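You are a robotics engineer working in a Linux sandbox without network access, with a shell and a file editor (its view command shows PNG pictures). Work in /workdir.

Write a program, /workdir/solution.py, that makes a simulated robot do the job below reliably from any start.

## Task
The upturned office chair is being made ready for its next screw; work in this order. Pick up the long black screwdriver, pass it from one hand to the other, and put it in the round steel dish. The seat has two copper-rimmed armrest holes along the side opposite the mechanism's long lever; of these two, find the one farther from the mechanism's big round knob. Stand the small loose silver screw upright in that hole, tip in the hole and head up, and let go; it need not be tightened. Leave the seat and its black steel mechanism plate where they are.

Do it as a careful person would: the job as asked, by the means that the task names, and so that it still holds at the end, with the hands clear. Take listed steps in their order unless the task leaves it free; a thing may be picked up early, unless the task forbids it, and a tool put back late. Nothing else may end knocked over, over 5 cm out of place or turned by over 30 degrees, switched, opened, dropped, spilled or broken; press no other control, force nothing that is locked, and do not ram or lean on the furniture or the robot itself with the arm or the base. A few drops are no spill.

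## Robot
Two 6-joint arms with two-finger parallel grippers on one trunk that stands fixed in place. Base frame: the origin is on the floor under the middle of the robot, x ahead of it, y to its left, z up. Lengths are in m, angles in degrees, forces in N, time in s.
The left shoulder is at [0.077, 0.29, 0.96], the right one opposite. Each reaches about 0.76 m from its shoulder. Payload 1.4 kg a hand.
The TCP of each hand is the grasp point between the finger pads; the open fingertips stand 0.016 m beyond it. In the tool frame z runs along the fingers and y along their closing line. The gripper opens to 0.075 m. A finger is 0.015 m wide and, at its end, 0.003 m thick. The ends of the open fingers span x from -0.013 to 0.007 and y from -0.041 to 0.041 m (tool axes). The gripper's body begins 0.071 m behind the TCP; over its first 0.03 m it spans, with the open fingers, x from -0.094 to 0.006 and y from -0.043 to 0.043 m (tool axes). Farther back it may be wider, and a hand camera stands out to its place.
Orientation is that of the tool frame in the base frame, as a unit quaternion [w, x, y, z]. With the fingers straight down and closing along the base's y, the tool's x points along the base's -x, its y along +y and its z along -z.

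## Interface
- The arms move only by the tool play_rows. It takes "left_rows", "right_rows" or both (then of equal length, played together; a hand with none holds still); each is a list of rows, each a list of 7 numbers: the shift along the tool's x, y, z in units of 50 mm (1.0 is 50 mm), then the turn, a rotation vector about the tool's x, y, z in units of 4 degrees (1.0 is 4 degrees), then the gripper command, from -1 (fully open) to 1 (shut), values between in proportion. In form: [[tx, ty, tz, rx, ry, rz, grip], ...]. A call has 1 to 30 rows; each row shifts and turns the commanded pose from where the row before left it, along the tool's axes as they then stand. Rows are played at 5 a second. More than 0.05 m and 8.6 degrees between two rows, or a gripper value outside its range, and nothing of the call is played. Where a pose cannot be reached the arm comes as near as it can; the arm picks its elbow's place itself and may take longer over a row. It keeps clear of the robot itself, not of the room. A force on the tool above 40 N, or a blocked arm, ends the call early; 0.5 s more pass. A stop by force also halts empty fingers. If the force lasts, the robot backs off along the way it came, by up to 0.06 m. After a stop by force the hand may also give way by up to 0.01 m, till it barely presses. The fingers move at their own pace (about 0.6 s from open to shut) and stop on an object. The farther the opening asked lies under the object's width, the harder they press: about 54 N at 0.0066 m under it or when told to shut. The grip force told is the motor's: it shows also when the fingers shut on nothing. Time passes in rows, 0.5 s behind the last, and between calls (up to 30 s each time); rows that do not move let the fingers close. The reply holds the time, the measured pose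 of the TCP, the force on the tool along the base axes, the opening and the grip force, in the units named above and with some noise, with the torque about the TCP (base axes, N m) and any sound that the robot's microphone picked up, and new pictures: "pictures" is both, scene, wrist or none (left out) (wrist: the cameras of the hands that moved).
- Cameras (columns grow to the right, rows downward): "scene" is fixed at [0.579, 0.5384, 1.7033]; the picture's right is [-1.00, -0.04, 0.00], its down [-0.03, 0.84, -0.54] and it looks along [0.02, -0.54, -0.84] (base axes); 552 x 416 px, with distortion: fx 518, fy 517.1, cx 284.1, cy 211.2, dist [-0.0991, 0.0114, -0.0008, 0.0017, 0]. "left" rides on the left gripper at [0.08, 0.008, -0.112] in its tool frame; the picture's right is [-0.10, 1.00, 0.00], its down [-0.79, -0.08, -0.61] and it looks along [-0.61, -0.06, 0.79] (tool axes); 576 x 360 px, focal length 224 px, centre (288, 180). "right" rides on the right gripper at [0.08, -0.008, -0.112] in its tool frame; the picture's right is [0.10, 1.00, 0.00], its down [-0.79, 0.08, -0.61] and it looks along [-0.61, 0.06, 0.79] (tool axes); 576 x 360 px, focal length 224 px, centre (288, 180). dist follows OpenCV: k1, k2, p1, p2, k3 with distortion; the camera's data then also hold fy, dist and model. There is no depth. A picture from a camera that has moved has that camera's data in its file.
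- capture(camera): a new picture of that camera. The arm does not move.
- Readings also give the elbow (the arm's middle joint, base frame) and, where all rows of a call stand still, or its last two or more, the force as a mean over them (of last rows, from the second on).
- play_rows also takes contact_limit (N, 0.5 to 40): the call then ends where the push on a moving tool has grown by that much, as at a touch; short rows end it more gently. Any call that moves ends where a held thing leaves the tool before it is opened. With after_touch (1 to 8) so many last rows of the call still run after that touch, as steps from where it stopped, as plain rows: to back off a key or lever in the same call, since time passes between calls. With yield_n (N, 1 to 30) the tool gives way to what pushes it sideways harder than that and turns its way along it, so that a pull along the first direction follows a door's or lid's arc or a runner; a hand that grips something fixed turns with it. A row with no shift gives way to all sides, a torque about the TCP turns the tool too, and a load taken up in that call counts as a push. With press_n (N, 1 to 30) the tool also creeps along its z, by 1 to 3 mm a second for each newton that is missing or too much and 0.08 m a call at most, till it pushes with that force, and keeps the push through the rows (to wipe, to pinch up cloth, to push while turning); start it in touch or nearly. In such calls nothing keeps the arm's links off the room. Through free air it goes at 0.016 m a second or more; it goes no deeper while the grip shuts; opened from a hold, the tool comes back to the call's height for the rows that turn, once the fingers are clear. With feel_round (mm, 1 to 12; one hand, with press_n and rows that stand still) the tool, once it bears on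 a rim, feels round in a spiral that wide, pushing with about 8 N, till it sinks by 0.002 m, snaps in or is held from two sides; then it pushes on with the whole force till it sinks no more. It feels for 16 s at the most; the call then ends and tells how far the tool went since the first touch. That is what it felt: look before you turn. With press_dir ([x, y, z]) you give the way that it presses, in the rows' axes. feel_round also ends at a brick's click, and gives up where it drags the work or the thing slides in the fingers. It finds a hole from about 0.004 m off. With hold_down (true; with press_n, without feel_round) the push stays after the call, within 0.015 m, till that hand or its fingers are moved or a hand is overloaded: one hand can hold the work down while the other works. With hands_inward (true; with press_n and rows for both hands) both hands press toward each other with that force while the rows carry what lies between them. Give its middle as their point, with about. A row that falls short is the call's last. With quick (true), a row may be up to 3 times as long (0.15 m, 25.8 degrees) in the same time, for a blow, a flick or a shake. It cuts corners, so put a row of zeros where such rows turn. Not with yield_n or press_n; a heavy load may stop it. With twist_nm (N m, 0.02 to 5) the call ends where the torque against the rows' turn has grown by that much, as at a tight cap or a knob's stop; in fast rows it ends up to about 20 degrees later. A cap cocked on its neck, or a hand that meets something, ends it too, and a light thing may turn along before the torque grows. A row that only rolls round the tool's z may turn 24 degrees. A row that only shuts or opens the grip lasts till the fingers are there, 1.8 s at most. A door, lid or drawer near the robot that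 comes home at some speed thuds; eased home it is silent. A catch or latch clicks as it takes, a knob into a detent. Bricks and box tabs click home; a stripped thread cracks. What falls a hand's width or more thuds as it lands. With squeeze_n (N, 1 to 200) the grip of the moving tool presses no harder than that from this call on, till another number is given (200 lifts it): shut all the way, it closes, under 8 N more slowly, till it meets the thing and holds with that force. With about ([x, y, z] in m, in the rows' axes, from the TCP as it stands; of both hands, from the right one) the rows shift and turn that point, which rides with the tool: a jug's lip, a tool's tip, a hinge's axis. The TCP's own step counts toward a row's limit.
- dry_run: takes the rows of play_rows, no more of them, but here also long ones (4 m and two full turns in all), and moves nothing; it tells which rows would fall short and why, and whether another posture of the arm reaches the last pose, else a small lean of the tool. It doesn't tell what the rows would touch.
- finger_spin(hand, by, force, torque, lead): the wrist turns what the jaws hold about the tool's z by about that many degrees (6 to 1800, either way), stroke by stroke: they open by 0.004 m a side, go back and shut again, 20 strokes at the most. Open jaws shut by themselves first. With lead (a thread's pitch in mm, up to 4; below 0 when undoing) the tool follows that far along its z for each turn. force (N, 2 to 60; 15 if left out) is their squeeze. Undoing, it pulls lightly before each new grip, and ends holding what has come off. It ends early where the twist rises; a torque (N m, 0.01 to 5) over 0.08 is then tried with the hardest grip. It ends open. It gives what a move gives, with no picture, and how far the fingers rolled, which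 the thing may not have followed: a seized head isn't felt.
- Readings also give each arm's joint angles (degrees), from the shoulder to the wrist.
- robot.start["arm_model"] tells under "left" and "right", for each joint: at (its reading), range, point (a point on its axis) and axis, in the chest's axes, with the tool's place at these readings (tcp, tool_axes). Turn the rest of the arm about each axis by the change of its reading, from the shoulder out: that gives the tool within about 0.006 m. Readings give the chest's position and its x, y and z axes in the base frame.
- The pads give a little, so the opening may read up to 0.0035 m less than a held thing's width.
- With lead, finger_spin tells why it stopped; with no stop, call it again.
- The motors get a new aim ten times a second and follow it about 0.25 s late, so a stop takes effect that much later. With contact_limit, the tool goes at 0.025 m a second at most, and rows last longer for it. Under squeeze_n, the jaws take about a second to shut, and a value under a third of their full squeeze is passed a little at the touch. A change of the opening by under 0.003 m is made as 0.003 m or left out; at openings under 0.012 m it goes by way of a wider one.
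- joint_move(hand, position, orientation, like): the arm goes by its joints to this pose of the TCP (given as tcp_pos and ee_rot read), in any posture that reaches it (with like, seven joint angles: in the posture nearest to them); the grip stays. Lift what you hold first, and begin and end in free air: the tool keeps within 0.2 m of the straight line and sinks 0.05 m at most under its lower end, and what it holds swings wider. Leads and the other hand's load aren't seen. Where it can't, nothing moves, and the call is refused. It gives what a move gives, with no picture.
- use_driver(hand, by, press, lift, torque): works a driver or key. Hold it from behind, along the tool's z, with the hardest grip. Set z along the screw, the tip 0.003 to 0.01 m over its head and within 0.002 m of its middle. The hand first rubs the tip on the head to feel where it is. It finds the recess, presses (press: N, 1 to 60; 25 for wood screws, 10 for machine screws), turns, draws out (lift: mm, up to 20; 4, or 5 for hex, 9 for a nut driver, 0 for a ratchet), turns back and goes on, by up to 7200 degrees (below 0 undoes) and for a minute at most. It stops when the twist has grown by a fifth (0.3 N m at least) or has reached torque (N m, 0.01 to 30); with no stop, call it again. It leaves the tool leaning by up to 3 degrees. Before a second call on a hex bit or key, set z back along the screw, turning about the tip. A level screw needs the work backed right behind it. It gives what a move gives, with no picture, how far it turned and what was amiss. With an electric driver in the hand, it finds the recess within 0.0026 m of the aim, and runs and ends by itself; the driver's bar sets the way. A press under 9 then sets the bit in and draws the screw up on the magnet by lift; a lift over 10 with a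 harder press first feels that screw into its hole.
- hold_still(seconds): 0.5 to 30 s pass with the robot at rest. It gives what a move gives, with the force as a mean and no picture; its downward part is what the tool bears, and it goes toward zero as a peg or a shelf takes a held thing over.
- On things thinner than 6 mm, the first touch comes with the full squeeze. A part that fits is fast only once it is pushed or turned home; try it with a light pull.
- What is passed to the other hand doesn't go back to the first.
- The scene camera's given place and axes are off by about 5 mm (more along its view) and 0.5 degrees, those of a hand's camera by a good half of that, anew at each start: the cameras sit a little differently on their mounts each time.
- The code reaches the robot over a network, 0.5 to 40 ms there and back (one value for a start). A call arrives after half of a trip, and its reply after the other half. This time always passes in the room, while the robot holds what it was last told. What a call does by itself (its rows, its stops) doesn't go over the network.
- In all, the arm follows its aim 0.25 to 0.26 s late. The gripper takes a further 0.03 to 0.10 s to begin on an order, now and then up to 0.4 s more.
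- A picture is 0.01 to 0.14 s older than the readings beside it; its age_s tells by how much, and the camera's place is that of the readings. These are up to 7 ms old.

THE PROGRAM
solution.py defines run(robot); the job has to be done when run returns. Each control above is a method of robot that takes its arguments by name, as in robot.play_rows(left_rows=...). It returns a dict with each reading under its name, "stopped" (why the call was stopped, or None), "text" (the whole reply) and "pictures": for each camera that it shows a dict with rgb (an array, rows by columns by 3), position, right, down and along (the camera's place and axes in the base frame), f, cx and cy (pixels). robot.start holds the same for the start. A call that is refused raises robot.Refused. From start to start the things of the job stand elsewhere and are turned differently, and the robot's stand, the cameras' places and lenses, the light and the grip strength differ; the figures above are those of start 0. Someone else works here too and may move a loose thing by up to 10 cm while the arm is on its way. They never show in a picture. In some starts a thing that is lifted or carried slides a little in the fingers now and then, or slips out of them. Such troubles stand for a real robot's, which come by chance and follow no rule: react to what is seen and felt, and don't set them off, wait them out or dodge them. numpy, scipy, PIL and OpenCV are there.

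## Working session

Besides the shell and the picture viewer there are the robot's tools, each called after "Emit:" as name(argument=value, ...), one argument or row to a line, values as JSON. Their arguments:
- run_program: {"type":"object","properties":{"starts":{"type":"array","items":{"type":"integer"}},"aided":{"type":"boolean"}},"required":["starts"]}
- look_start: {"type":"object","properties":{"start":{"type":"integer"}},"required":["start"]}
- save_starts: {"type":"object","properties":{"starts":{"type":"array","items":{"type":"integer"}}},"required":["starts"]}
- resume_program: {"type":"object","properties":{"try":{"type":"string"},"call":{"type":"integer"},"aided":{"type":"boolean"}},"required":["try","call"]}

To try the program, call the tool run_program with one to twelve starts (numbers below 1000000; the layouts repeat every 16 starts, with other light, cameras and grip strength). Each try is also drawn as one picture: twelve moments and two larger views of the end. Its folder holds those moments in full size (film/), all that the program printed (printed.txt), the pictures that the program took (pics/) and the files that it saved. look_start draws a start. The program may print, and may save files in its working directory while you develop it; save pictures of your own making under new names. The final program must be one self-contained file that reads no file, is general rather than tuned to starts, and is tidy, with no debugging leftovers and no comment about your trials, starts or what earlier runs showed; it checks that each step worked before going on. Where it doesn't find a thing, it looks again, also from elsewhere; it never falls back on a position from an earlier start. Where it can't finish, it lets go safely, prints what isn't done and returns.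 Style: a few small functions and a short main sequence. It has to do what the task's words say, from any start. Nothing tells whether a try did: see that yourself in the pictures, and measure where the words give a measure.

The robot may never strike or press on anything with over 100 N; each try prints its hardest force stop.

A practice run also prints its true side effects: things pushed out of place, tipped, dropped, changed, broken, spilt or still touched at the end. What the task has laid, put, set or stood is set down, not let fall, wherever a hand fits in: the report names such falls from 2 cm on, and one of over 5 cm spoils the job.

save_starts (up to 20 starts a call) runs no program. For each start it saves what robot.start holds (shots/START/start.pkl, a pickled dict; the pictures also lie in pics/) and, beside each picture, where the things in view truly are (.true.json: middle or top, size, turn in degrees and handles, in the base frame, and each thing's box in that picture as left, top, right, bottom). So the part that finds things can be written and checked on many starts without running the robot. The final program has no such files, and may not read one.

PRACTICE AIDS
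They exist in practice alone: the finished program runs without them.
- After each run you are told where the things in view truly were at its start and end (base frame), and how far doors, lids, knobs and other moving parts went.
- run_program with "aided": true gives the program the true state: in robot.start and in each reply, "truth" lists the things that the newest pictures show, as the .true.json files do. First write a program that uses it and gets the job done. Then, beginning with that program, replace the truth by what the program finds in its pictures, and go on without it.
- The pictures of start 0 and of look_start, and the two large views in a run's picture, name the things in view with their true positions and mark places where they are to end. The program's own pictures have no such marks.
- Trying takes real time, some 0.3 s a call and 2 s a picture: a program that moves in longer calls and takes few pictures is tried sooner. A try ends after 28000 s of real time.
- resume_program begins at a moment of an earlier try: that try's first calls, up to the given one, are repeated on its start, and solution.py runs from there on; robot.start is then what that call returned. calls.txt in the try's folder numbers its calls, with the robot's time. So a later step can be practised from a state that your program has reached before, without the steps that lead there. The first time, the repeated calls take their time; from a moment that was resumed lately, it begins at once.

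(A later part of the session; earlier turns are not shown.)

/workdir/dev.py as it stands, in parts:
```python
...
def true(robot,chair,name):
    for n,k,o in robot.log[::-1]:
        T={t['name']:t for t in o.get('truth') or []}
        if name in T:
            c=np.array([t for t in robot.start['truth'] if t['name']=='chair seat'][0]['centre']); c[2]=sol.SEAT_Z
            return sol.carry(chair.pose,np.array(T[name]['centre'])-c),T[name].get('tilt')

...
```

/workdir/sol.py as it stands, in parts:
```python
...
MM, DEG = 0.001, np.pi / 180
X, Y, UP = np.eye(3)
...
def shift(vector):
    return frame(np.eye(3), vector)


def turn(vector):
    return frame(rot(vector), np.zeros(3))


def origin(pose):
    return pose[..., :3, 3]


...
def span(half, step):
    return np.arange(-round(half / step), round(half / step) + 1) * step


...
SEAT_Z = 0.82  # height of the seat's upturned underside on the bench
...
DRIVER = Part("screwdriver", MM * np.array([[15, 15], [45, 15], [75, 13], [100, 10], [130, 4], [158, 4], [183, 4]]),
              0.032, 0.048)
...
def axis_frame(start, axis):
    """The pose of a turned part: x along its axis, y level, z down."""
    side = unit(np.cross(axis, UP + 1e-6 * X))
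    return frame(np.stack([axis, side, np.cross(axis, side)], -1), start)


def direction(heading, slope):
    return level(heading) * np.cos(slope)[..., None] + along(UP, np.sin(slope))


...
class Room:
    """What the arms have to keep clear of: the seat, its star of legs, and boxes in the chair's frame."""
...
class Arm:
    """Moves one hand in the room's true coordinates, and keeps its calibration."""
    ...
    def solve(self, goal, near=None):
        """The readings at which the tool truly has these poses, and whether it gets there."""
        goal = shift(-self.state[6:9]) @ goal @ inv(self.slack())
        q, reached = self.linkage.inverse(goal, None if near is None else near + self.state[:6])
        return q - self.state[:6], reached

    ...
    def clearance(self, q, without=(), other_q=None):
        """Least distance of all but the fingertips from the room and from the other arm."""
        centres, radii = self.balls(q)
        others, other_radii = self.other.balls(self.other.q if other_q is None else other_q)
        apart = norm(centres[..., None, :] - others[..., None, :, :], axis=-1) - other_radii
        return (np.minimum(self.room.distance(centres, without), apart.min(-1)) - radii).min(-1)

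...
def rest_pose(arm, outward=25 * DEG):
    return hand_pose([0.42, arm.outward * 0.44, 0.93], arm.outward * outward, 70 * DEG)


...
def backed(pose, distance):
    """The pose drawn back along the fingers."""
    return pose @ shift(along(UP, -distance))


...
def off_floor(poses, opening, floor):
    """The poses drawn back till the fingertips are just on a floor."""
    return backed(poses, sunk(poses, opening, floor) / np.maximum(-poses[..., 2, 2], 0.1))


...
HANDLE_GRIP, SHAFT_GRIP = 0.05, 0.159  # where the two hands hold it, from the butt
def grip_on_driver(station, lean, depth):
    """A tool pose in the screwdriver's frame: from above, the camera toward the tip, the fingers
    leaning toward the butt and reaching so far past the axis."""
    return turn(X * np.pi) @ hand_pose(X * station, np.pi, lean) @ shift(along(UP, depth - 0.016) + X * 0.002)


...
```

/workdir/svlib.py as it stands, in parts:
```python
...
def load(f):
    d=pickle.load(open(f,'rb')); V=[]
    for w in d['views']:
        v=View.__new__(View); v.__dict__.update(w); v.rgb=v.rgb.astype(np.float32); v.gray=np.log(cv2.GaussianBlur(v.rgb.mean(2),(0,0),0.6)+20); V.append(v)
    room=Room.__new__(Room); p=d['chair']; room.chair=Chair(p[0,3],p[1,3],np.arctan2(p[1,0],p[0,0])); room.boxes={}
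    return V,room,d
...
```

```bash
cd /workdir; cat src/g_driver.py src/h_screw.py src/i_main.py
```

```text
# ---------------------------------------------------------------- the screwdriver

HANDLE_GRIP, SHAFT_GRIP = 0.05, 0.159  # where the two hands hold it, from the butt


def grip_on_driver(station, lean, depth):
    """A tool pose in the screwdriver's frame: from above, the camera toward the tip, the fingers
    leaning toward the butt and reaching so far past the axis."""
    return turn(X * np.pi) @ hand_pose(X * station, np.pi, lean) @ shift(along(UP, depth - 0.016) + X * 0.002)


def locate_dish(room):
    """The dish, by its rim in the scene picture."""
    places = carry(room.chair.pose, grid(span(0.25, 0.005), span(0.6, 0.005), [BENCH_Z - SEAT_Z]))
    dish, fit = find_standing(dish_fit, [room.look()], places[room.beside_seat(places)])
    note("dish %.2f" % fit, check("screw dish", origin(dish) + UP * 0.022))  # DEV
    room.add("dish", origin(dish) + np.r_[ring(0.07), ring(0.07, DISH_HEIGHT)])
    return dish


def driver_in(views, room):
    driver, fit = find_lying(driver_fit, views, glints(views, SEAT_Z + 0.006, room.on_seat), -5.3 * DEG, 0.145)
    return driver, fit - 1.2


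def plan_pick(arm, driver, floor):
    """The most upright grip round the handle that the arm reaches, its fingertips on the floor."""
    spin, lean = grid(span(45 * DEG, 2.5 * DEG), span(40 * DEG, 5 * DEG)).T
    poses = off_floor(driver @ turn(along(X, spin)) @ grip_on_driver(HANDLE_GRIP, lean, 0.013), DRIVER.width, floor)
    merit = np.min([arm.ease(p) for p in (poses, backed(poses, 0.06), shift(UP * 0.04) @ poses)], 0)
    merit -= (spin / (33 * DEG)) ** 2 + (lean / (60 * DEG)) ** 2
    note("pick spin %.0f lean %.0f merit %.2f" % (spin[merit.argmax()] / DEG, lean[merit.argmax()] / DEG, merit.max()))  # DEV
    return inv(driver) @ poses[merit.argmax()]


def pick_driver(arm, driver):
    """Take the screwdriver by its handle and lift it."""
    floor = carry(driver, X * HANDLE_GRIP)[2] - HANDLE_RADIUS
    grip, arm.opening = plan_pick(arm, driver, floor), DRIVER.opening
    arm.travel(backed(driver @ grip, 0.06))
    for distance in 0.025, 0.0:
        driver, fit = refit(driver_fit, [arm.look()], driver, shift(carry(driver, X * 0.09)), [4, 4, 0, 0, 0, 2])
        note("refit %.2f" % fit, check("black screwdriver", carry(driver, X * 0.093)))  # DEV
        if fit < 0.42:
            raise Failed("the screwdriver is no longer where it was")
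        goal = backed(driver @ grip, distance)
        arm.settle(shift(UP * sunk(goal, arm.opening, floor + 0.002)) @ goal, (2, 2, 3), 6)
    close_on(arm, DRIVER, driver, goal, floor)
    note("in hand", origin(inv(arm.held)) / MM)  # DEV


def gauge_driver(arm):
    """See how the screwdriver sits in the fingers now. Returns the views."""
    views = [arm.look(), arm.room.look()]
    driver, fit = refit(driver_fit, views, arm.pose() @ arm.held, arm.pose() @ shift(UP * 0.005), [4, 0, 4, 0, 5, 0])
    take_hold(arm, DRIVER, driver)
    note("gauged %.2f" % fit, views[0].marks_seen, origin(inv(arm.held)) / MM, check("black screwdriver", carry(driver, X * 0.093)))  # DEV
    return views


def resting_in_dish(dish, heading):
    """The screwdriver's pose with its handle on the dish's floor and its shaft over the rim."""
    return axis_frame(origin(dish) + UP * 0.029 - 0.054 * level(heading), direction(heading, np.array(7.7 * DEG)))


def plan_laying(arm, dish, grips):
    """The screwdriver's heading in the dish and the merit of each of these grips for laying it there."""
    turns = span(50 * DEG, 5 * DEG)
    headings = arm.bearing(origin(dish)) + np.pi + turns
    poses = resting_in_dish(dish, headings)[:, None] @ grips
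    merit = np.minimum(arm.ease(poses, ["dish"]), arm.ease(shift(UP * 0.1) @ poses)) - turns[:, None] ** 2 / 3
    return headings[merit.max(1).argmax()], merit.max(0)


def plan_handover(giver, taker, grip):
    """The giver's pose, low over the seat, and the taker's grip on the screwdriver there."""
    def poses(g):
        driver = axis_frame(g[..., :3], direction(g[..., 3], g[..., 4])) @ shift(-0.06 * X)
        return driver @ turn(along(X, g[..., 5])) @ inv(giver.held), driver @ turn(along(X, g[..., 6])) @ grip

    def merit(g):
        giving, taking = poses(g)
        ease = giver.ease(giving, other_q=taker.q) + taker.ease(taking, other_q=giver.solve(giving)[0])
        local = carry(inv(giver.room.chair.pose), g[:, :3])
        outside = np.maximum(np.abs(local[:, :2]) - [0.16, 0.17], 0).max(1)
        return (ease - (outside / 0.06) ** 2 - ((local[:, 2] - 0.06) / 0.03) ** 2
                - (g[:, 4] / (25 * DEG)) ** 2 - (g[:, 6] / (60 * DEG)) ** 2)

    spread = np.r_[0.07, 0.1, 0.02, DEG * np.array([30, 10, 35, 15])]
    middle = np.r_[carry(giver.room.chair.pose, [-0.18, 0.15, 0.07]), DEG * np.array([130, 0, -40, 0])]
    best = search(merit, middle + spread * np.random.default_rng(0).normal(size=(1200, 7)), spread / 3, 40)[0]
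    note("handover", carry(inv(giver.room.chair.pose), best[:3]).round(3).tolist(), (best[3:] / DEG).round(), merit(best[None]))  # DEV
    giving, taking = poses(best)
    return giving, inv(giving @ giver.held) @ taking


def hand_over(giver, taker):
    """Pass the screwdriver on, to a grip on its shaft from which it can be laid in the dish."""
    leans = np.arange(45, 72, 2) * DEG
    grips = grip_on_driver(SHAFT_GRIP, leans, 0.017)
    merit = plan_laying(taker, locate_dish(taker.room), grips)[1] - ((leans - 52 * DEG) / (30 * DEG)) ** 2
    giving, grip = plan_handover(giver, taker, grips[merit.argmax()])
    giver.travel(giving)
    giver.settle(giving, (5, 5, 5), 3)
    views = gauge_driver(giver)
    driver, taker.opening = giver.pose() @ giver.held, 0.04
    taker.travel(shift(UP * 0.035) @ backed(driver @ grip, 0.04))
    for distance in 0.025, 0.0:
        driver, fit = refit(driver_fit, views + [taker.look()], driver, driver @ shift(X * 0.1), [2, 2, 2, 0, 1.5, 1.5])
        note("for taker %.2f" % fit, "elbow %.0f" % (taker.q[2] / DEG), check("black screwdriver", carry(driver, X * 0.093)))  # DEV
        taker.settle(backed(driver @ grip, distance), (3, 3, 2.5))
    taker.grip(0, squeeze_n=200)
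    taker.grip(0)
    note("taker width", taker.width, origin(inv(driver @ grip) @ taker.pose()) / MM)  # DEV
    if not 0.004 < taker.width < 0.009:
        raise Failed(f"the {taker.side} hand missed the screwdriver's shaft")
    take_hold(taker, DRIVER, driver)
    let_go(giver, 0.03)
    rest(giver)


def lay_in_dish(arm):
    gauge_driver(arm)
    dish = locate_dish(arm.room)
    heading = plan_laying(arm, dish, inv(arm.held)[None])[0]
    arm.travel(shift(UP * 0.1) @ resting_in_dish(dish, heading) @ inv(arm.held))
    arm.move(shift(UP * 0.045) @ resting_in_dish(dish, heading) @ inv(arm.held))
    dish, fit = refit(dish_fit, gauge_driver(arm), dish, shift(origin(dish)), [4, 4, 0, 0, 0, 0])
    note("dish %.2f" % fit, check("screw dish", origin(dish) + UP * 0.022))  # DEV
    if fit < 0.5:
        arm.move(shift(UP * 0.055) @ arm.pose())
        raise Failed("the dish is no longer where it was")
    driver = resting_in_dish(dish, heading)
    arm.settle(shift(UP * 0.015) @ driver @ inv(arm.held), (2, 2, 3), 4)
    arm.settle(shift(UP * 0.001) @ driver @ inv(arm.held), (4, 4, 2.5), 3)
    let_go(arm)
    driver, fit = refit(driver_fit, [arm.look(), arm.room.look()], driver, shift(origin(dish)), [6, 6, 2, 0, 0, 6])
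    note("laid %.2f" % fit, check("black screwdriver", carry(driver, X * 0.093)))  # DEV
    if fit < 0.4:
        raise Failed("the screwdriver is not to be seen in the dish")

# ---------------------------------------------------------------- the screw

FLANGE_IN_HAND = MM * np.array([-1, 0, 9])
SEATED = 0.0045  # how deep the tip stands in the hole


def standing(tip, heading, lean=0.0):
    """The screw's pose on its tip, its head leaning toward the heading."""
    return shift(tip) @ turn(along(UP, heading)) @ turn(along(Y, lean - np.pi / 2))


def grip_on_screw(tilt):
    """A tool pose in the screw's frame, with the flange between the fingertips."""
    return turn(Y * np.pi / 2) @ hand_pose(UP * FLANGE_AT, 0, tilt) @ shift(-FLANGE_IN_HAND)


def screw_in_hole(views, room):
    """The pose of a screw in the hole, by its head. Like the other finders, it also returns
    a merit, which is above 0 where the thing is taken to be there."""
    hole = room.chair.target_hole()
    upright, fit = find_standing(head_fit, views, hole + grid(span(0.007, MM), span(0.007, MM), [-SEATED]))
    aside = origin(upright) - hole + UP * SEATED
    lean = np.arctan(max(norm(aside) - MM, 0) / 0.011)
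    tip = hole + aside - UP * SEATED - FLANGE_AT * np.sin(lean) * unit(aside)
    return standing(tip, heading_of(aside), lean), fit - 1.85


def screw_standing(views, room):
    """The screw on its tip on the seat. It is noted, to be kept clear of."""
    for view in views:
        view.hide([np.r_[head, head - UP * 0.008] for head in room.chair.marks[len(HOLES):][:len(PLATE_SCREWS)]])
    screw, fit = find_standing(screw_fit, views, glints(views, SEAT_Z + 0.018, room.on_seat) - UP * 0.018)
    if fit > 1.3:
        room.add("screw", carry(screw, [[0, 0, 0], X * SCREW_LENGTH]), FLANGE_WIDTH / 2)
    return screw, fit - 1.3


def screw_lying(views, room):
    for view in views:
        view.hide(room.chair.marks[:len(HOLES)])
    screw, fit = find_lying(screw_fit, views, glints(views, SEAT_Z + 0.0064, room.on_seat), 13 * DEG, FLANGE_AT)
    return screw, fit - 1.45


def screw_in(views, room):
    found = [finder(views, room) for finder in (screw_in_hole, screw_standing, screw_lying)]
    note("screw", *["%.2f" % f[1] for f in found], [v.marks_seen for v in views[:2]], check("loose screw", carry(max(found, key=lambda guess: guess[1])[0], X * 0.0103)))  # DEV
    return max(found, key=lambda guess: guess[1])


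def plan_screw(arms, screw, hole):
    """The arm, its grip on the screw, and its heading at the hole."""
    tilts, spins = np.arange(36, 72, 2) * DEG, np.arange(0, 360, 5)[:, None] * DEG
    plans = []
    for arm in arms:
        def ease(poses, place):
            return arm.ease(poses, ["screw"]) - 1.7 * (poses[..., :3, 2] @ level(arm.bearing(place) + np.pi / 2)) ** 2

        deep = screw @ turn(along(X, spins)) @ grip_on_screw(tilts)
        picks = off_floor(deep, FLANGE_WIDTH, SEAT_Z)
        picking = ease(picks, origin(screw)) - (norm(origin(picks - deep), axis=-1) / 0.0035) ** 4
        headings = arm.bearing(hole) + span(40 * DEG, 5 * DEG)
        placing = ease(standing(hole, headings[:, None]) @ grip_on_screw(tilts), hole)
        merit = picking.max(0) + placing.max(0) - ((tilts - 48 * DEG) / (25 * DEG)) ** 2
        k = merit.argmax()
        note(arm.side, "merit %.2f tilt %.0f" % (merit[k], tilts[k] / DEG))  # DEV
        plans.append((merit[k], arm, inv(screw) @ picks[picking[:, k].argmax(), k], headings[placing[:, k].argmax()]))
    return max(plans, key=lambda plan: plan[0])[1:]


def pick_screw(arm, screw, grip):
    """Take the screw by its flange and lift it."""
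    arm.opening = LOOSE_SCREW.opening
    fit_of = screw_fit if screw[2, 3] > SEAT_Z - 0.002 else head_fit
    arm.travel(shift(UP * 0.06) @ screw @ grip)
    for spread, height, within in (2.5, 0.025, 2.5), (1, 0, 1.2):
        view = arm.look()
        screw, fit = refit(fit_of, [view], screw, shift(origin(screw)), [spread, spread, 0.6 * (not height), 0, 0, 0])
        note("refit %.2f" % fit, view.marks_seen, check("loose screw", carry(screw, X * 0.0103)))  # DEV
        if fit < 0.38:
            raise Failed("the screw is no longer where it was")
        goal, fit_of = shift(UP * height) @ screw @ grip, shape_fit
        arm.settle(shift(UP * sunk(goal, arm.opening, SEAT_Z + MM)) @ goal, within, 16, FLANGE_IN_HAND, not height)
    arm.room.boxes.pop("screw", None)
    close_on(arm, LOOSE_SCREW, screw, goal, SEAT_Z)


def gauge_screw(arm, hole, heading):
    """Find how the screw sits in the fingers, looking at it against the wall."""
    lean = min(np.arccos(-arm.held[2, 0]) - 72 * DEG, 0)
    arm.travel(standing(hole + UP * 0.05, heading, lean) @ inv(arm.held))
    view = View(arm.picture(), hole, arm.pose() @ arm.mount)
    view.side = arm.side  # DEV
    view.hide(arm.fingers())
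    screw = arm.pose() @ arm.held
    screw, fit = refit(shape_fit, [view], screw, screw @ shift(X * FLANGE_AT), [1.5, 0.5, 0.5, 0, 3, 3])
    note("held %.2f" % fit, origin(inv(arm.pose()) @ screw) / MM, rotvec(inv(arm.pose() @ arm.held) @ screw) / DEG)  # DEV
    arm.held = inv(arm.pose()) @ screw


def tip_of(arm):
    return origin(arm.pose() @ arm.held)


def tip_to(arm, height, pace=1.0):
    arm.nod(height - tip_of(arm)[2], origin(arm.held), pace)


def tap(arm, place):
    """Set the tip down lightly on a place, from just above. Returns where it landed and its height."""
    arm.relax()
    for _ in range(4):
        if tip_of(arm)[2] < place[2] + 0.004:
            tip_to(arm, place[2] + 0.007)
    for left in range(5, -1, -1):
        slopes = arm.slopes(origin(arm.held))[1]
        way, tip = slopes @ SHOULDER, tip_of(arm)
        landing = tip + way * (place[2] - tip[2]) / way[2]
        if not left or norm(landing - place) < 0.6 * MM:
            break
        arm.advance(0.7 * (1 - SHOULDER) * damped(slopes * [1, 1, 0, 1, 0, 0], place - landing, 1e-6))
    tip_to(arm, place[2] - 0.006, 0.15)
    return landing, tip_of(arm)[2]


def feel_for_hole(arm, hole):
    """Tap where the hole most likely is, till the tip sinks in. Dragging would turn the screw in the fingers."""
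    axes = rot(UP * arm.bearing(hole))
    rim = tap(arm, hole + axes @ [0, 0.006, 0])[1]
    note("rim %.1f" % ((rim - hole[2]) / MM))  # DEV
    offsets = grid(span(0.007, 0.25 * MM), span(0.004, 0.25 * MM), [0])
    odds = (1 + norm(offsets / [0.003, 0.0015, 1], axis=1) ** 2) ** -3
    places = hole + (offsets + [-0.002 - 1.4 * (rim - hole[2]), -0.0002, rim - hole[2]]) @ axes.T
    trace = []  # DEV
    for _ in range(12):
        catches = np.exp(-(norm(places[:, None] - places[::7], axis=-1) / MM) ** 4)
        landing, height = tap(arm, places[::7][np.argmax(odds @ catches)])
        trace.append(np.r_[((landing - hole) @ axes)[:2], height - hole[2]] / MM)  # DEV
        if height < rim - 0.002:
            tip_to(arm, rim - 0.009, 0.15)
            note("in", *trace, (tip_of(arm) - hole) @ axes / MM)  # DEV
            if tip_of(arm)[2] < rim - 0.0033:
                return True
        else:
            rim += 0.5 * (height - rim)
        odds *= 1 - 0.85 * np.exp(-(norm((places - landing)[:, :2], axis=1) / MM) ** 4)
    note("missed", *trace)  # DEV
    return False


def stand_in_hole(arm, hole, heading):
    for _ in range(4):
        gauge_screw(arm, hole, heading)
        for height in 0.03, 0.012:
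            arm.move(standing(hole + UP * height, heading) @ inv(arm.held))
            marks = arm.look().marks_seen
            note("over", marks, check("loose screw", carry(arm.pose() @ arm.held, X * 0.0103)))  # DEV
        arm.settle(standing(hole + UP * 0.007, heading) @ inv(arm.held), (3, 3, 2.5), 4, origin(arm.held))
        if feel_for_hole(arm, hole):
            note("lean %.1f" % (np.arccos((arm.pose() @ arm.held)[2, 0]) / DEG), check("loose screw", carry(arm.pose() @ arm.held, X * 0.0103), True))  # DEV
            return let_go(arm)
        arm.relax()
        tip_to(arm, hole[2] + 0.015)
    raise Failed("the screw does not go into the hole")

# ---------------------------------------------------------------- the job

def locate(arms, finder, name):
    """Search the seat from both hands, also from elsewhere. The screw is noted, to be kept clear of."""
    room = arms[0].room
    for place in carry(room.chair.pose, [[-0.14, 0.12, 0], [-0.14, -0.05, 0], [-0.06, 0.2, 0], [-0.1, -0.17, 0]]):
        views = survey(arms, place)
        pose, fit = finder(views, room)
        if name == "screwdriver": note("driver %.2f" % fit, [round(float(driver_fit(v, pose[None])[0]), 2) for v in views], check("black screwdriver", carry(pose, X * 0.093)))  # DEV
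        if finder is not screw_in:
            s = screw_standing(views, room)
            note("screw %.2f" % s[1], check("loose screw", carry(s[0], X * 0.0103)))  # DEV
        if fit > 0:
            rest(*arms)
            return pose
    raise Failed(f"the {name} was not found")


def pass_driver(left, right):
    if not right.part:
        pick_driver(right, locate((left, right), driver_in, "screwdriver"))
    hand_over(right, left)


def stow_driver(left, right):
    if not left.part:
        pick_driver(left, locate((left, right), driver_in, "screwdriver"))
    lay_in_dish(left)


def stand_screw(*arms):
    hole = arms[0].room.chair.target_hole()
    screw = locate(arms, screw_in, "screw")
    arm, grip, heading = plan_screw(arms, screw, hole)
    pick_screw(arm, screw, grip)
    stand_in_hole(arm, hole, heading)
    screw, fit = screw_in_hole(survey(arms, hole), arms[0].room)
    note("stands %.2f" % fit, "lean %.0f" % (np.arccos(min(screw[2, 0], 1)) / DEG), (carry(screw, X * FLANGE_AT) - hole) / MM, check("loose screw", carry(screw, X * 0.0103)))  # DEV
    if fit < 0 or screw[2, 0] < np.cos(10 * DEG):
        raise Failed("the screw does not stand upright in the hole")


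def persist(step, arms, tries=5):
    """Try a step till it works. Between tries, empty hands draw back."""
    for left in range(tries - 1, -1, -1):
        try:
            return step(*arms)
        except Failed as trouble:
            note("FAILED", trouble)  # DEV
            if not left:
                raise
        for arm in arms:
            if not arm.part:
                let_go(arm, 0.03)
                rest(arm)


def run(robot):
    try:
        room = Room(robot)
        getattr(robot, "hook", id)(room)  # DEV
        arms = left, right = Arm(robot, "left", room), Arm(robot, "right", room)
        left.other, right.other = right, left
        align_camera(right)
        align_camera(left)
        locate_dish(room)
        for step in pass_driver, stow_driver, stand_screw:
            persist(step, arms)
        rest(*arms)
    except (Failed, robot.Refused) as trouble:
        print("Not done:", trouble)
```

```bash
cd /workdir; cat plans.py; cat trouble.py; cat dev.py devdriver.py build.py ed.py
```

```text
# plans.py a b: plans with ideal arms on the saved layouts; clearance of goals and paths
import sys,pickle,json,numpy as np,sol
from sol import *
np.set_printoptions(precision=0,suppress=True,linewidth=220)
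sol.note=lambda *w: None
class F: pass
out=[]
def sweep(self,corners,pace=1,**o):
    C=np.array(corners); P=np.concatenate([np.linspace(self.q,C[1],15),np.linspace(C[1],C[-1],15)])
    c,r=self.balls(P); local=carry(inv(self.room.chair.pose),c); rad=norm(local[...,:2]-[-.01,.019],axis=-1)
    star=(box_distance(np.stack([rad-.37,.313+.2*rad-local[...,2]],-1))-r).min(-1)
    cl=self.clearance(P); o,orr=self.other.balls(self.other.q); ap=((norm(c[...,None,:]-o,axis=-1)-orr).min(-1)-r).min(-1)
    L=norm(np.diff(P,axis=0),axis=1).sum()/max(norm(P[-1]-P[0]),1e-3)
    self.q=self.aim_q=self.goal_q
    if star.min()<0.015 or ap.min()<0.025 or L>1.5: out.append('%s:%s star %.0f/%.0f arm %.0f all %.0f/%.0f x%.1f'%(self.side[0],tag,star.min()/MM,star[-1]/MM,ap.min()/MM,cl.min()/MM,cl[-1]/MM,L))
sol.Arm.sweep=sweep
tr=sol.Arm.travel
def travel(self,goal):
    self.goal_q,ok=self.solve(goal); self.width=self.opening if not self.part else self.width
    if not ok: out.append(tag+' UNREACHABLE'); return
    tr(self,goal)
sol.Arm.travel=travel; sol.Arm.look=lambda s:None; sol.Room.look=lambda s:None
for s in map(int,sys.argv[1:]):
    f=F(); f.start=pickle.load(open(f'shots/{s}/start.pkl','rb')); room=Room(f); out=[]
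    import glob
    T={t['name']:np.array(t['centre']) for g in glob.glob(f'shots/{s}/pics/*scene.true.json') for t in (lambda j: j if isinstance(j,list) else j['things'])(json.load(open(g)))}
    off=origin(room.chair.pose)-T['chair seat']; off[2]=0
    L,R=arms=Arm(f,'left',room),Arm(f,'right',room); L.other,R.other=R,L
    tag='rest'; rest(R,L)
    dish=axis_frame((T['screw dish']+off)*[1,1,0]+UP*BENCH_Z,UP); room.add('dish',origin(dish)+np.r_[ring(.07),ring(.07,DISH_HEIGHT)])
    screw=axis_frame((T['loose screw']+off)*[1,1,0]+UP*SEAT_Z,UP); room.add('screw',carry(screw,[[0,0,0],X*SCREW_LENGTH]),FLANGE_WIDTH/2)
    driver=axis_frame(T['black screwdriver']+off,direction(np.array(96*DEG),np.array(-5.3*DEG)))@shift(-0.093*X)
    tag='survey'; survey(arms,carry(room.chair.pose,[-0.14,0.12,0])); tag='rest2'; rest(L,R)
    grip=plan_pick(R,driver,SEAT_Z); R.opening=DRIVER.opening; tag='pick'; R.travel(backed(driver@grip,0.06)); tag='pick2'; R.travel(driver@grip)
    info='spin %.0f elbow %.0f'%(np.arccos(-R.pose()[2,2])/DEG,R.q[2]/DEG)
    R.width=0.033; take_hold(R,DRIVER,driver); R.q=R.solve(shift(UP*.04)@R.pose())[0]
    leans=np.arange(45,72,2)*DEG; grips=grip_on_driver(SHAFT_GRIP,leans,0.017)
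    merit=plan_laying(L,dish,grips)[1]-((leans-52*DEG)/(30*DEG))**2
    giving,grip=plan_handover(R,L,grips[merit.argmax()]); tag='give'; R.travel(giving); driver=R.pose()@R.held; L.opening=.04
    tag='take'; L.travel(shift(UP*.035)@backed(driver@grip,.04)); L.q=L.solve(driver@grip)[0]; info+=' take %.0f'%(L.clearance(L.q)/MM); L.width=.005; take_hold(L,DRIVER,driver); R.part=None
    R.opening=R.width=.063; R.q=R.solve(shift(UP*.02)@backed(R.pose(),.04))[0]; tag='rest3'; rest(R)
    h=plan_laying(L,dish,inv(L.held)[None])[0]; tag='dish'; L.travel(shift(UP*.1)@resting_in_dish(dish,h)@inv(L.held)); L.part=None; L.opening=.025; tag='rest4'; rest(L)
    tag='survey2'; survey(arms,carry(room.chair.pose,[-0.14,0.12,0])); tag='rest5'; rest(L,R)
    hole=room.chair.target_hole(); A,grip,h=plan_screw(arms,screw,hole); A.opening=.032; tag='screw'; A.travel(shift(UP*.055)@screw@grip); room.boxes.pop('screw')
    A.q=A.solve(screw@grip)[0]; info+=' | %s tilt %.0f elbow %.0f'%(A.side,np.arccos(-A.pose()[2,2])/DEG,A.q[2]/DEG); A.width=.0115; take_hold(A,LOOSE_SCREW,screw); A.q=A.solve(shift(UP*.04)@A.pose())[0]
    tag='hole'; A.travel(standing(hole+UP*.05,h)@inv(A.held)); info+=' hole elbow %.0f'%(A.q[2]/DEG); A.part=None; tag='survey3'; survey(arms,hole); tag='rest6'; rest(L,R)
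    print(s,T['chair seat'][:2]*1000,info,'\n    ',' ; '.join(out),flush=True)
import sys,pickle,glob,numpy as np,re
# one line per try: failures, and things that moved with no hand near
for d in sorted(glob.glob(f'runs/{sys.argv[1]}*'),key=lambda d:(d[5:8],int(d.split('start')[1]))):
    try: log,_=pickle.load(open(d+'/log.pkl','rb'))
    except Exception: print(d,'no log'); continue
    last={}; ev=[]; hands=[]
    for i,(n,k,o) in enumerate(log):
        prev=hands
        if 'left_tcp_pos' in o: hands=[np.array(o[s+'_tcp_pos']) for s in('left','right')]
        for t in o.get('truth') or []:
            if t['name'] in('loose screw','black screwdriver','screw dish'):
                c=np.array(t['centre']); l=last.get(t['name'])
                if l is not None and np.linalg.norm(c-l[0])>0.008 and (t['name']=='screw dish' or min(np.linalg.norm(h-c) for h in hands)>(0.04 if t['name']=='loose screw' else 0.1)):
                    ev.append('%d-%d %s by %s tilt %s'%(l[1],i,t['name'].split()[-1],((c-l[0])*1000).round().astype(int),t.get('tilt')))
                last[t['name']]=c,i
    N=open(d+'/notes.txt').read()
    taps=[l.count('[')-2 for l in N.splitlines() if re.search(r'\] in \[',l)]
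    print(d[5:],len(log),'taps',taps,'missed',N.count('] missed'),*ev,*['| '+l[:70] for l in N.splitlines() if re.search('FAILED|SHORT|TIGHT',l) and 'left the tool' not in l])
import pickle, numpy as np
np.set_printoptions(precision=1,suppress=True,linewidth=220)
class Rec:
    """logging proxy"""
    def __init__(s,robot): s._r=robot; s.start=robot.start; s.Refused=robot.Refused; s.log=[('start',{},robot.start)]; s.notes=[]; s.views=[]
    def __getattr__(s,n):
        f=getattr(s._r,n)
        def call(**k):
            o=f(**k); s.log.append((n,k,o)); s.last=o
            if o.get('stopped'): print('STOP call',len(s.log)-1,n,o['stopped'])
            return o
        return call
    def hook(s,room): hook(s,room)
    def save(s): pickle.dump((s.log,s.notes),open('log.pkl','wb'))
import sol
def true(robot,chair,name):
    for n,k,o in robot.log[::-1]:
        T={t['name']:t for t in o.get('truth') or []}
        if name in T:
            c=np.array([t for t in robot.start['truth'] if t['name']=='chair seat'][0]['centre']); c[2]=sol.SEAT_Z
            return sol.carry(chair.pose,np.array(T[name]['centre'])-c),T[name].get('tilt')

def hook(robot,room):
    def check(name,place,now=False):
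        for n,k,o in robot.log[::-1]:
            if o.get('pictures') or now:
                T={t['name']:t for t in o.get('truth') or []}
                if name not in T: return '(no truth)'
                c=np.array([t for t in robot.start['truth'] if t['name']=='chair seat'][0]['centre']); c[2]=sol.SEAT_Z
                return 'err %s tilt %s'%((place-sol.carry(room.chair.pose,np.array(T[name]['centre'])-c))*1000,T[name].get('tilt'))
    sol.check=check
    sol.note=lambda *w: print('[%d]'%(len(robot.log)-1),*w,file=open('notes.txt','a'))
    import cv2,os
    os.makedirs('fits',exist_ok=True)
    def edges(view,pose,samples):
        s,radius,way=samples.T[...,None]; axis=pose[:3,0]; middle=sol.origin(pose)+s*axis; sight=middle-view.pos
        side=sol.unit(np.cross(axis,sight)); normal=np.cross(sol.unit(sight),side)*np.cos(way)+side*np.sin(way)
        return view.project(middle+radius*sol.unit(normal-(normal*axis).sum(-1,keepdims=True)*axis))
    count=[0]
    def draw(fit,views,pose,prior=None):
        if pose is None: return
        S={'driver_fit':np.r_[sol.HANDLE,sol.SHAFT],'dish_fit':sol.DISH_RIM,'head_fit':sol.HEAD}.get(fit.__name__,sol.SCREW)
        for v in views:
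            e=edges(v,pose,S); h,w=v.gray.shape; ec=np.clip(e,0,[w,h]); c=(ec.min(0)+ec.max(0))/2; half=int(max(np.ptp(ec,axis=0).max()/2+12,28))
            k=340/(2*half+1); im=cv2.resize(cv2.getRectSubPix((255*(v.rgb/255)**0.65).astype(np.uint8),(2*half+1,)*2,tuple(map(float,c))),(340,340),interpolation=cv2.INTER_CUBIC)
            for P,col in ([(edges(v,prior,S),(0,120,255))] if prior is not None else [])+[(e,(255,0,0))]:
                for p in P: cv2.circle(im,tuple(np.int32(np.clip((p-c+half+.5)*k,-999,999))),1 if col[0]==0 else 2,col,-1)
            if hasattr(v,'side'): im=im[::-1,::-1].copy()
            cv2.putText(im,'%d %s %.2f'%(len(robot.log)-1,getattr(v,'side','scene'),fit(v,pose[None])[0]),(3,14),0,0.5,(255,255,0))
            cv2.imwrite('fits/%02d.png'%count[0],im[:,:,::-1]); count[0]+=1
    def wrap(name):
        f=getattr(sol,name)
        def g(fit,views,*a,**k):
            r=f(fit,views,*a,**k); draw(fit,views,r[0],a[0] if name=='refit' else None); return r
        setattr(sol,name,g)
    for n in ('refit','find_lying','find_standing'): wrap(n)
    survey=sol.survey
    def truth(name):
        try: return true(robot,room.chair,name)
        except Exception: return None
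    def dump(arms,place):
        v=survey(arms,place)
        pickle.dump(dict(views=[dict(w.__dict__,rgb=w.rgb.astype(np.uint8),gray=None) for w in v],chair=room.chair.pose,screw=truth('loose screw'),driver=truth('black screwdriver')),open('sv_%03d.pkl'%(len(robot.log)-1),'wb'))
        return v
    sol.survey=dump
import sys; sys.path.insert(0,'/workdir')
import dev, sol
def run(robot):
    robot=dev.Rec(robot)
    try: sol.run(robot)
    finally: robot.save()
import glob,re,sys
s=''.join(open(f).read() for f in sorted(glob.glob('/workdir/src/*.py')))
open('/workdir/sol.py','w').write(s)
if 'final' in sys.argv:
    open('/workdir/solution.py','w').write(''.join(l for l in s.splitlines(True) if '# DEV' not in l))
def sub(f,a,b):
    f='/workdir/src/'+f; s=open(f).read(); assert s.count(a)==1,(f,a,s.count(a)); open(f,'w').write(s.replace(a,b))
def between(f,a,b,new):
    f='/workdir/src/'+f; s=open(f).read(); i=s.index(a); j=s.index(b,i) if b else len(s); open(f,'w').write(s[:i]+new+s[j:])
```

```bash
cd /workdir; time python3 plans.py 6 22 5 21 2>&1 | tail -40
```

```text
6 [ 743. -330.] spin 47 elbow 60 take 12 | right tilt 46 elbow 75 hole elbow 108 
     r:rest star -6/99 arm 89 all -16/69 x1.2 ; r:screw star 14/14 arm 330 all 5/5 x1.2
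22 [ 743. -330.] spin 46 elbow 57 take 12 | right tilt 48 elbow 84 hole elbow 114 
     r:rest star -6/91 arm 106 all -16/72 x1.2 ; r:screw star 11/11 arm 349 all 0/0 x1.2 ; r:hole star 15/37 arm 389 all 4/26 x1.6
5 [ 843. -230.] spin 36 elbow 54 take 12 | left tilt 64 elbow 61 hole elbow 49 
     
21 [ 843. -230.] spin 38 elbow 51 take 12 | right tilt 64 elbow 54 hole elbow 95 
     
real	0m53.471s
user	0m48.223s
sys	0m4.535s
```

```bash
cd /workdir; cat > t20.py <<'E'
import sys,pickle,json,glob,numpy as np,sol
from sol import *
np.set_printoptions(precision=0,suppress=True,linewidth=220)
sol.note=lambda *w: None
class F: pass
for s in map(int,sys.argv[1:]):
    f=F(); f.start=pickle.load(open(f'shots/{s}/start.pkl','rb')); room=Room(f)
    T={t['name']:np.array(t['centre']) for g in glob.glob(f'shots/{s}/pics/*scene.true.json') for t in (lambda j: j if isinstance(j,list) else j['things'])(json.load(open(g)))}
    off=origin(room.chair.pose)-T['chair seat']; off[2]=0
    L,R=arms=Arm(f,'left',room),Arm(f,'right',room); L.other,R.other=R,L
    L.q=L.solve(rest_pose(L))[0]; R.width=0.048
    driver=axis_frame(T['black screwdriver']+off,direction(np.array(96*DEG),np.array(-5.3*DEG)))@shift(-0.093*X)
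    print(s,T['chair seat'],T['black screwdriver'])
    for spin in np.arange(-45,-14,5):
        lean=span(40*DEG,10*DEG)
        poses=off_floor(driver@turn(X*spin*DEG)@grip_on_driver(HANDLE_GRIP,lean,0.013),DRIVER.width,SEAT_Z)
        q,ok=R.solve(poses); q2,_=R.solve(shift(UP*.04)@poses); q3,_=R.solve(backed(poses,.06))
        print(spin,'elbow',q[:,2]/DEG,'clear',R.clearance(q)/MM,R.clearance(q2)/MM,R.clearance(q3)/MM)
    for spin in np.arange(15,46,5):
        lean=span(40*DEG,10*DEG)
        poses=off_floor(driver@turn(X*spin*DEG)@grip_on_driver(HANDLE_GRIP,lean,0.013),DRIVER.width,SEAT_Z)
        q,ok=R.solve(poses); q2,_=R.solve(shift(UP*.04)@poses); q3,_=R.solve(backed(poses,.06))
        print(spin,'elbow',q[:,2]/DEG,'clear',R.clearance(q)/MM,R.clearance(q2)/MM,R.clearance(q3)/MM)
E
python3 t20.py 6; grep -h "pick spin" runs/027_start6/notes.txt runs/028_start118/notes.txt runs/028_start108/notes.txt; python3 - <<'E'
import json,glob
for s in list(range(32)):
    for g in glob.glob(f'/workdir/shots/{s}/pics/*scene.true.json'):
        j=json.load(open(g)); j=j if isinstance(j,list) else j['things']
        T={t['name']:t for t in j}
        c=T['chair seat']['centre']
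        print(s,c[:2],T['chair seat'].get('turn'),[ (k.split()[-1],[round(a-b,3) for a,b in zip(T[k]['centre'][:2],c)],T[k].get('turn')) for k in ('black screwdriver','loose screw','screw dish') if k in T])
E
```

```text
6 [ 1. -0.  1.] [ 1. -0.  1.]
-45 elbow [ 68.  82.  92. 100. 106. 109. 111. 110. 107.] clear [-2.  2.  5.  8.  9.  9.  8.  6.  3.] [29. 23. 14. 13. 17. 21. 23. 23. 23.] [34. 27. 26. 35. 44. 50. 46. 40. 32.]
-40 elbow [ 61.  76.  87.  94. 100. 103. 105. 104. 101.] clear [ 1.  5.  8. 11. 13. 13. 12. 10.  7.] [32. 21.  8.  5.  8. 11. 13. 14. 14.] [39. 20. 16. 23. 29. 32. 37. 35. 30.]
-35 elbow [54. 69. 80. 88. 93. 97. 98. 97. 95.] clear [ 3.  7. 11. 14. 11. 11. 12. 13. 10.] [40. 22.  6. -2. -2.  1.  3.  4.  6.] [44. 17.  6. 10. 16. 17. 22. 22. 19.]
-30 elbow [44. 62. 73. 80. 86. 89. 91. 90. 88.] clear [ 6. 10. 14. 15.  8.  5.  7. 12. 13.] [ 46.  26.   7.  -5. -10.  -9.  -7.  -5.   1.] [49. 18. -1. -2.  4.  5. 10.  8.  9.]
-25 elbow [30. 52. 64. 72. 78. 81. 83. 82. 80.] clear [ 8. 13. 17. 16.  8.  4.  5. 11. 16.] [ 39.  34.  11.  -3. -12. -15. -13.  -9.  -1.] [ 53.  25.  -2. -13. -11.  -8.  -6.  -5.   2.]
-20 elbow [18. 39. 53. 62. 68. 72. 73. 73. 71.] clear [ 9. 15. 19. 16. 11.  6.  7. 13. 14.] [ 37.  28.  20.   3.  -8. -12. -11.  -6.   3.] [ 54.  40.   6. -13. -21. -21. -18. -12.   3.]
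-15 elbow [18. 18. 39. 50. 57. 61. 63. 62. 60.] clear [11. 17. 20. 24. 16. 13. 13. 14. 18.] [36. 24. 20. 13.  2. -4. -4.  1. 11.] [ 56.  38.  14.  -3. -14. -19. -16.  -6.  12.]
15 elbow [18. 18. 18. 18. 18. 18. 18. 18. 18.] clear [11. 15. 19. 17. 14. 13. 14. 21. 17.] [31. 25. 22. 20. 11.  7. 10. 18. 31.] [46. 33. 21.  5. -4. -5.  1. 15. 35.]
20 elbow [18. 18. 18. 18. 18. 18. 18. 18. 18.] clear [ 7. 11. 15. 16. 14. 13. 13. 20. 15.] [30. 25. 22. 19. 15. 11. 13. 21. 33.] [42. 32. 25.  9.  0. -1.  5. 19. 38.]
25 elbow [18. 18. 18. 18. 18. 18. 18. 18. 18.] clear [ 3.  6. 10. 13. 14. 13. 13. 16. 14.] [29. 24. 21. 18. 17. 15. 16. 22. 36.] [38. 30. 24. 14.  5.  4. 10. 23. 42.]
30 elbow [18. 18. 18. 18. 18. 18. 18. 18. 18.] clear [-2.  2.  5.  8. 11. 12. 13. 13. 11.] [28. 24. 20. 18. 16. 15. 16. 22. 39.] [34. 29. 23. 19. 11.  9. 15. 27. 42.]
35 elbow [18. 18. 18. 18. 18. 18. 18. 18. 18.] clear [-6. -3.  0.  3.  6.  8.  9.  9.  8.] [26. 23. 20. 17. 16. 15. 15. 22. 40.] [30. 28. 22. 19. 17. 15. 20. 32. 38.]
40 elbow [18. 18. 18. 18. 18. 18. 18. 18. 18.] clear [-11.  -8.  -5.  -2.   1.   3.   4.   5.   5.] [23. 23. 20. 17. 15. 14. 15. 22. 38.] [26. 28. 22. 18. 16. 15. 21. 38. 34.]
45 elbow [18. 18. 18. 18. 18. 18. 18. 18. 18.] clear [-15. -13. -10.  -7.  -4.  -2.   0.   2.   2.] [19. 20. 19. 17. 15. 14. 14. 23. 36.] [22. 26. 21. 17. 15. 15. 21. 34. 29.]
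[12] pick spin -18 lean 10 merit -0.43
[12] pick spin -18 lean 5 merit -0.42
[12] pick spin -18 lean -5 merit -0.37
0 [0.793, -0.18] None [('screwdriver', [-0.142, 0.05], None), ('screw', [-0.117, 0.197], None), ('dish', [-0.152, 0.36], None)]
1 [0.793, -0.23] None [('screwdriver', [-0.142, 0.05], None), ('screw', [-0.22, 0.119], None), ('dish', [-0.084, 0.362], None)]
2 [0.793, -0.28] None [('screwdriver', [-0.142, 0.05], None), ('screw', [-0.114, 0.196], None), ('dish', [-0.067, 0.358], None)]
3 [0.793, -0.28] None [('screwdriver', [-0.142, 0.05], None), ('screw', [-0.085, 0.211], None), ('dish', [-0.117, 0.356], None)]
4 [0.743, -0.13] None [('screwdriver', [-0.142, 0.05], None), ('screw', [-0.208, 0.145], None), ('dish', [-0.107, 0.349], None)]
5 [0.843, -0.23] None [('screwdriver', [-0.142, 0.05], None), ('screw', [-0.136, 0.227], None), ('dish', [-0.091, 0.366], None)]
6 [0.743, -0.33] None [('screwdriver', [-0.142, 0.05], None), ('screw', [-0.104, 0.195], None), ('dish', [-0.093, 0.35], None)]
7 [0.743, -0.28] None [('screwdriver', [-0.142, 0.05], None), ('screw', [-0.083, 0.201], None), ('dish', [-0.093, 0.35], None)]
8 [0.743, -0.18] None [('screwdriver', [-0.142, 0.05], None), ('screw', [-0.048, 0.196], None), ('dish', [-0.145, 0.363], None)]
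10 [0.793, -0.23] None [('screwdriver', [-0.142, 0.05], None), ('screw', [-0.198, 0.048], None), ('dish', [-0.139, 0.363], None)]
11 [0.743, -0.23] None [('screwdriver', [-0.142, 0.05], None), ('screw', [-0.048, 0.218], None), ('dish', [-0.083, 0.365], None)]
13 [0.843, -0.13] None [('screwdriver', [-0.142, 0.05], None), ('screw', [-0.217, 0.057], None), ('dish', [-0.023, 0.367], None)]
14 [0.743, -0.23] None [('screwdriver', [-0.142, 0.05], None), ('screw', [-0.181, 0.217], None), ('dish', [-0.018, 0.36], None)]
15 [0.793, -0.33] None [('screwdriver', [-0.142, 0.05], None), ('screw', [-0.075, 0.205], None), ('dish', [-0.13, 0.362], None)]
17 [0.793, -0.23] None [('screwdriver', [-0.142, 0.05], None), ('screw', [-0.22, 0.119], None), ('dish', [-0.084, 0.362], None)]
18 [0.793, -0.28] None [('screwdriver', [-0.142, 0.05], None), ('screw', [-0.114, 0.196], None), ('dish', [-0.067, 0.358], None)]
19 [0.793, -0.28] None [('screwdriver', [-0.142, 0.05], None), ('screw', [-0.085, 0.211], None), ('dish', [-0.117, 0.356], None)]
20 [0.743, -0.13] None [('screwdriver', [-0.142, 0.05], None), ('screw', [-0.208, 0.145], None), ('dish', [-0.107, 0.349], None)]
21 [0.843, -0.23] None [('screwdriver', [-0.142, 0.05], None), ('screw', [-0.136, 0.227], None), ('dish', [-0.091, 0.366], None)]
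22 [0.743, -0.33] None [('screwdriver', [-0.142, 0.05], None), ('screw', [-0.104, 0.195], None), ('dish', [-0.093, 0.35], None)]
23 [0.743, -0.28] None [('screwdriver', [-0.142, 0.05], None), ('screw', [-0.083, 0.201], None), ('dish', [-0.093, 0.35], None)]
24 [0.743, -0.18] None [('screwdriver', [-0.142, 0.05], None), ('screw', [-0.048, 0.196], None), ('dish', [-0.145, 0.363], None)]
25 [0.743, -0.18] None [('screwdriver', [-0.142, 0.05], None), ('screw', [-0.153, 0.17], None), ('dish', [-0.093, 0.35], None)]
26 [0.793, -0.23] None [('screwdriver', [-0.142, 0.05], None), ('screw', [-0.198, 0.048], None), ('dish', [-0.139, 0.363], None)]
27 [0.743, -0.23] None [('screwdriver', [-0.142, 0.05], None), ('screw', [-0.048, 0.218], None), ('dish', [-0.083, 0.365], None)]
28 [0.743, -0.28] None [('screwdriver', [-0.142, 0.05], None), ('screw', [-0.077, 0.163], None), ('dish', [-0.086, 0.35], None)]
29 [0.843, -0.13] None [('screwdriver', [-0.142, 0.05], None), ('screw', [-0.217, 0.057], None), ('dish', [-0.023, 0.367], None)]
30 [0.743, -0.23] None [('screwdriver', [-0.142, 0.05], None), ('screw', [-0.181, 0.217], None), ('dish', [-0.018, 0.36], None)]
31 [0.793, -0.33] None [('screwdriver', [-0.142, 0.05], None), ('screw', [-0.075, 0.205], None), ('dish', [-0.13, 0.362], None)]
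```

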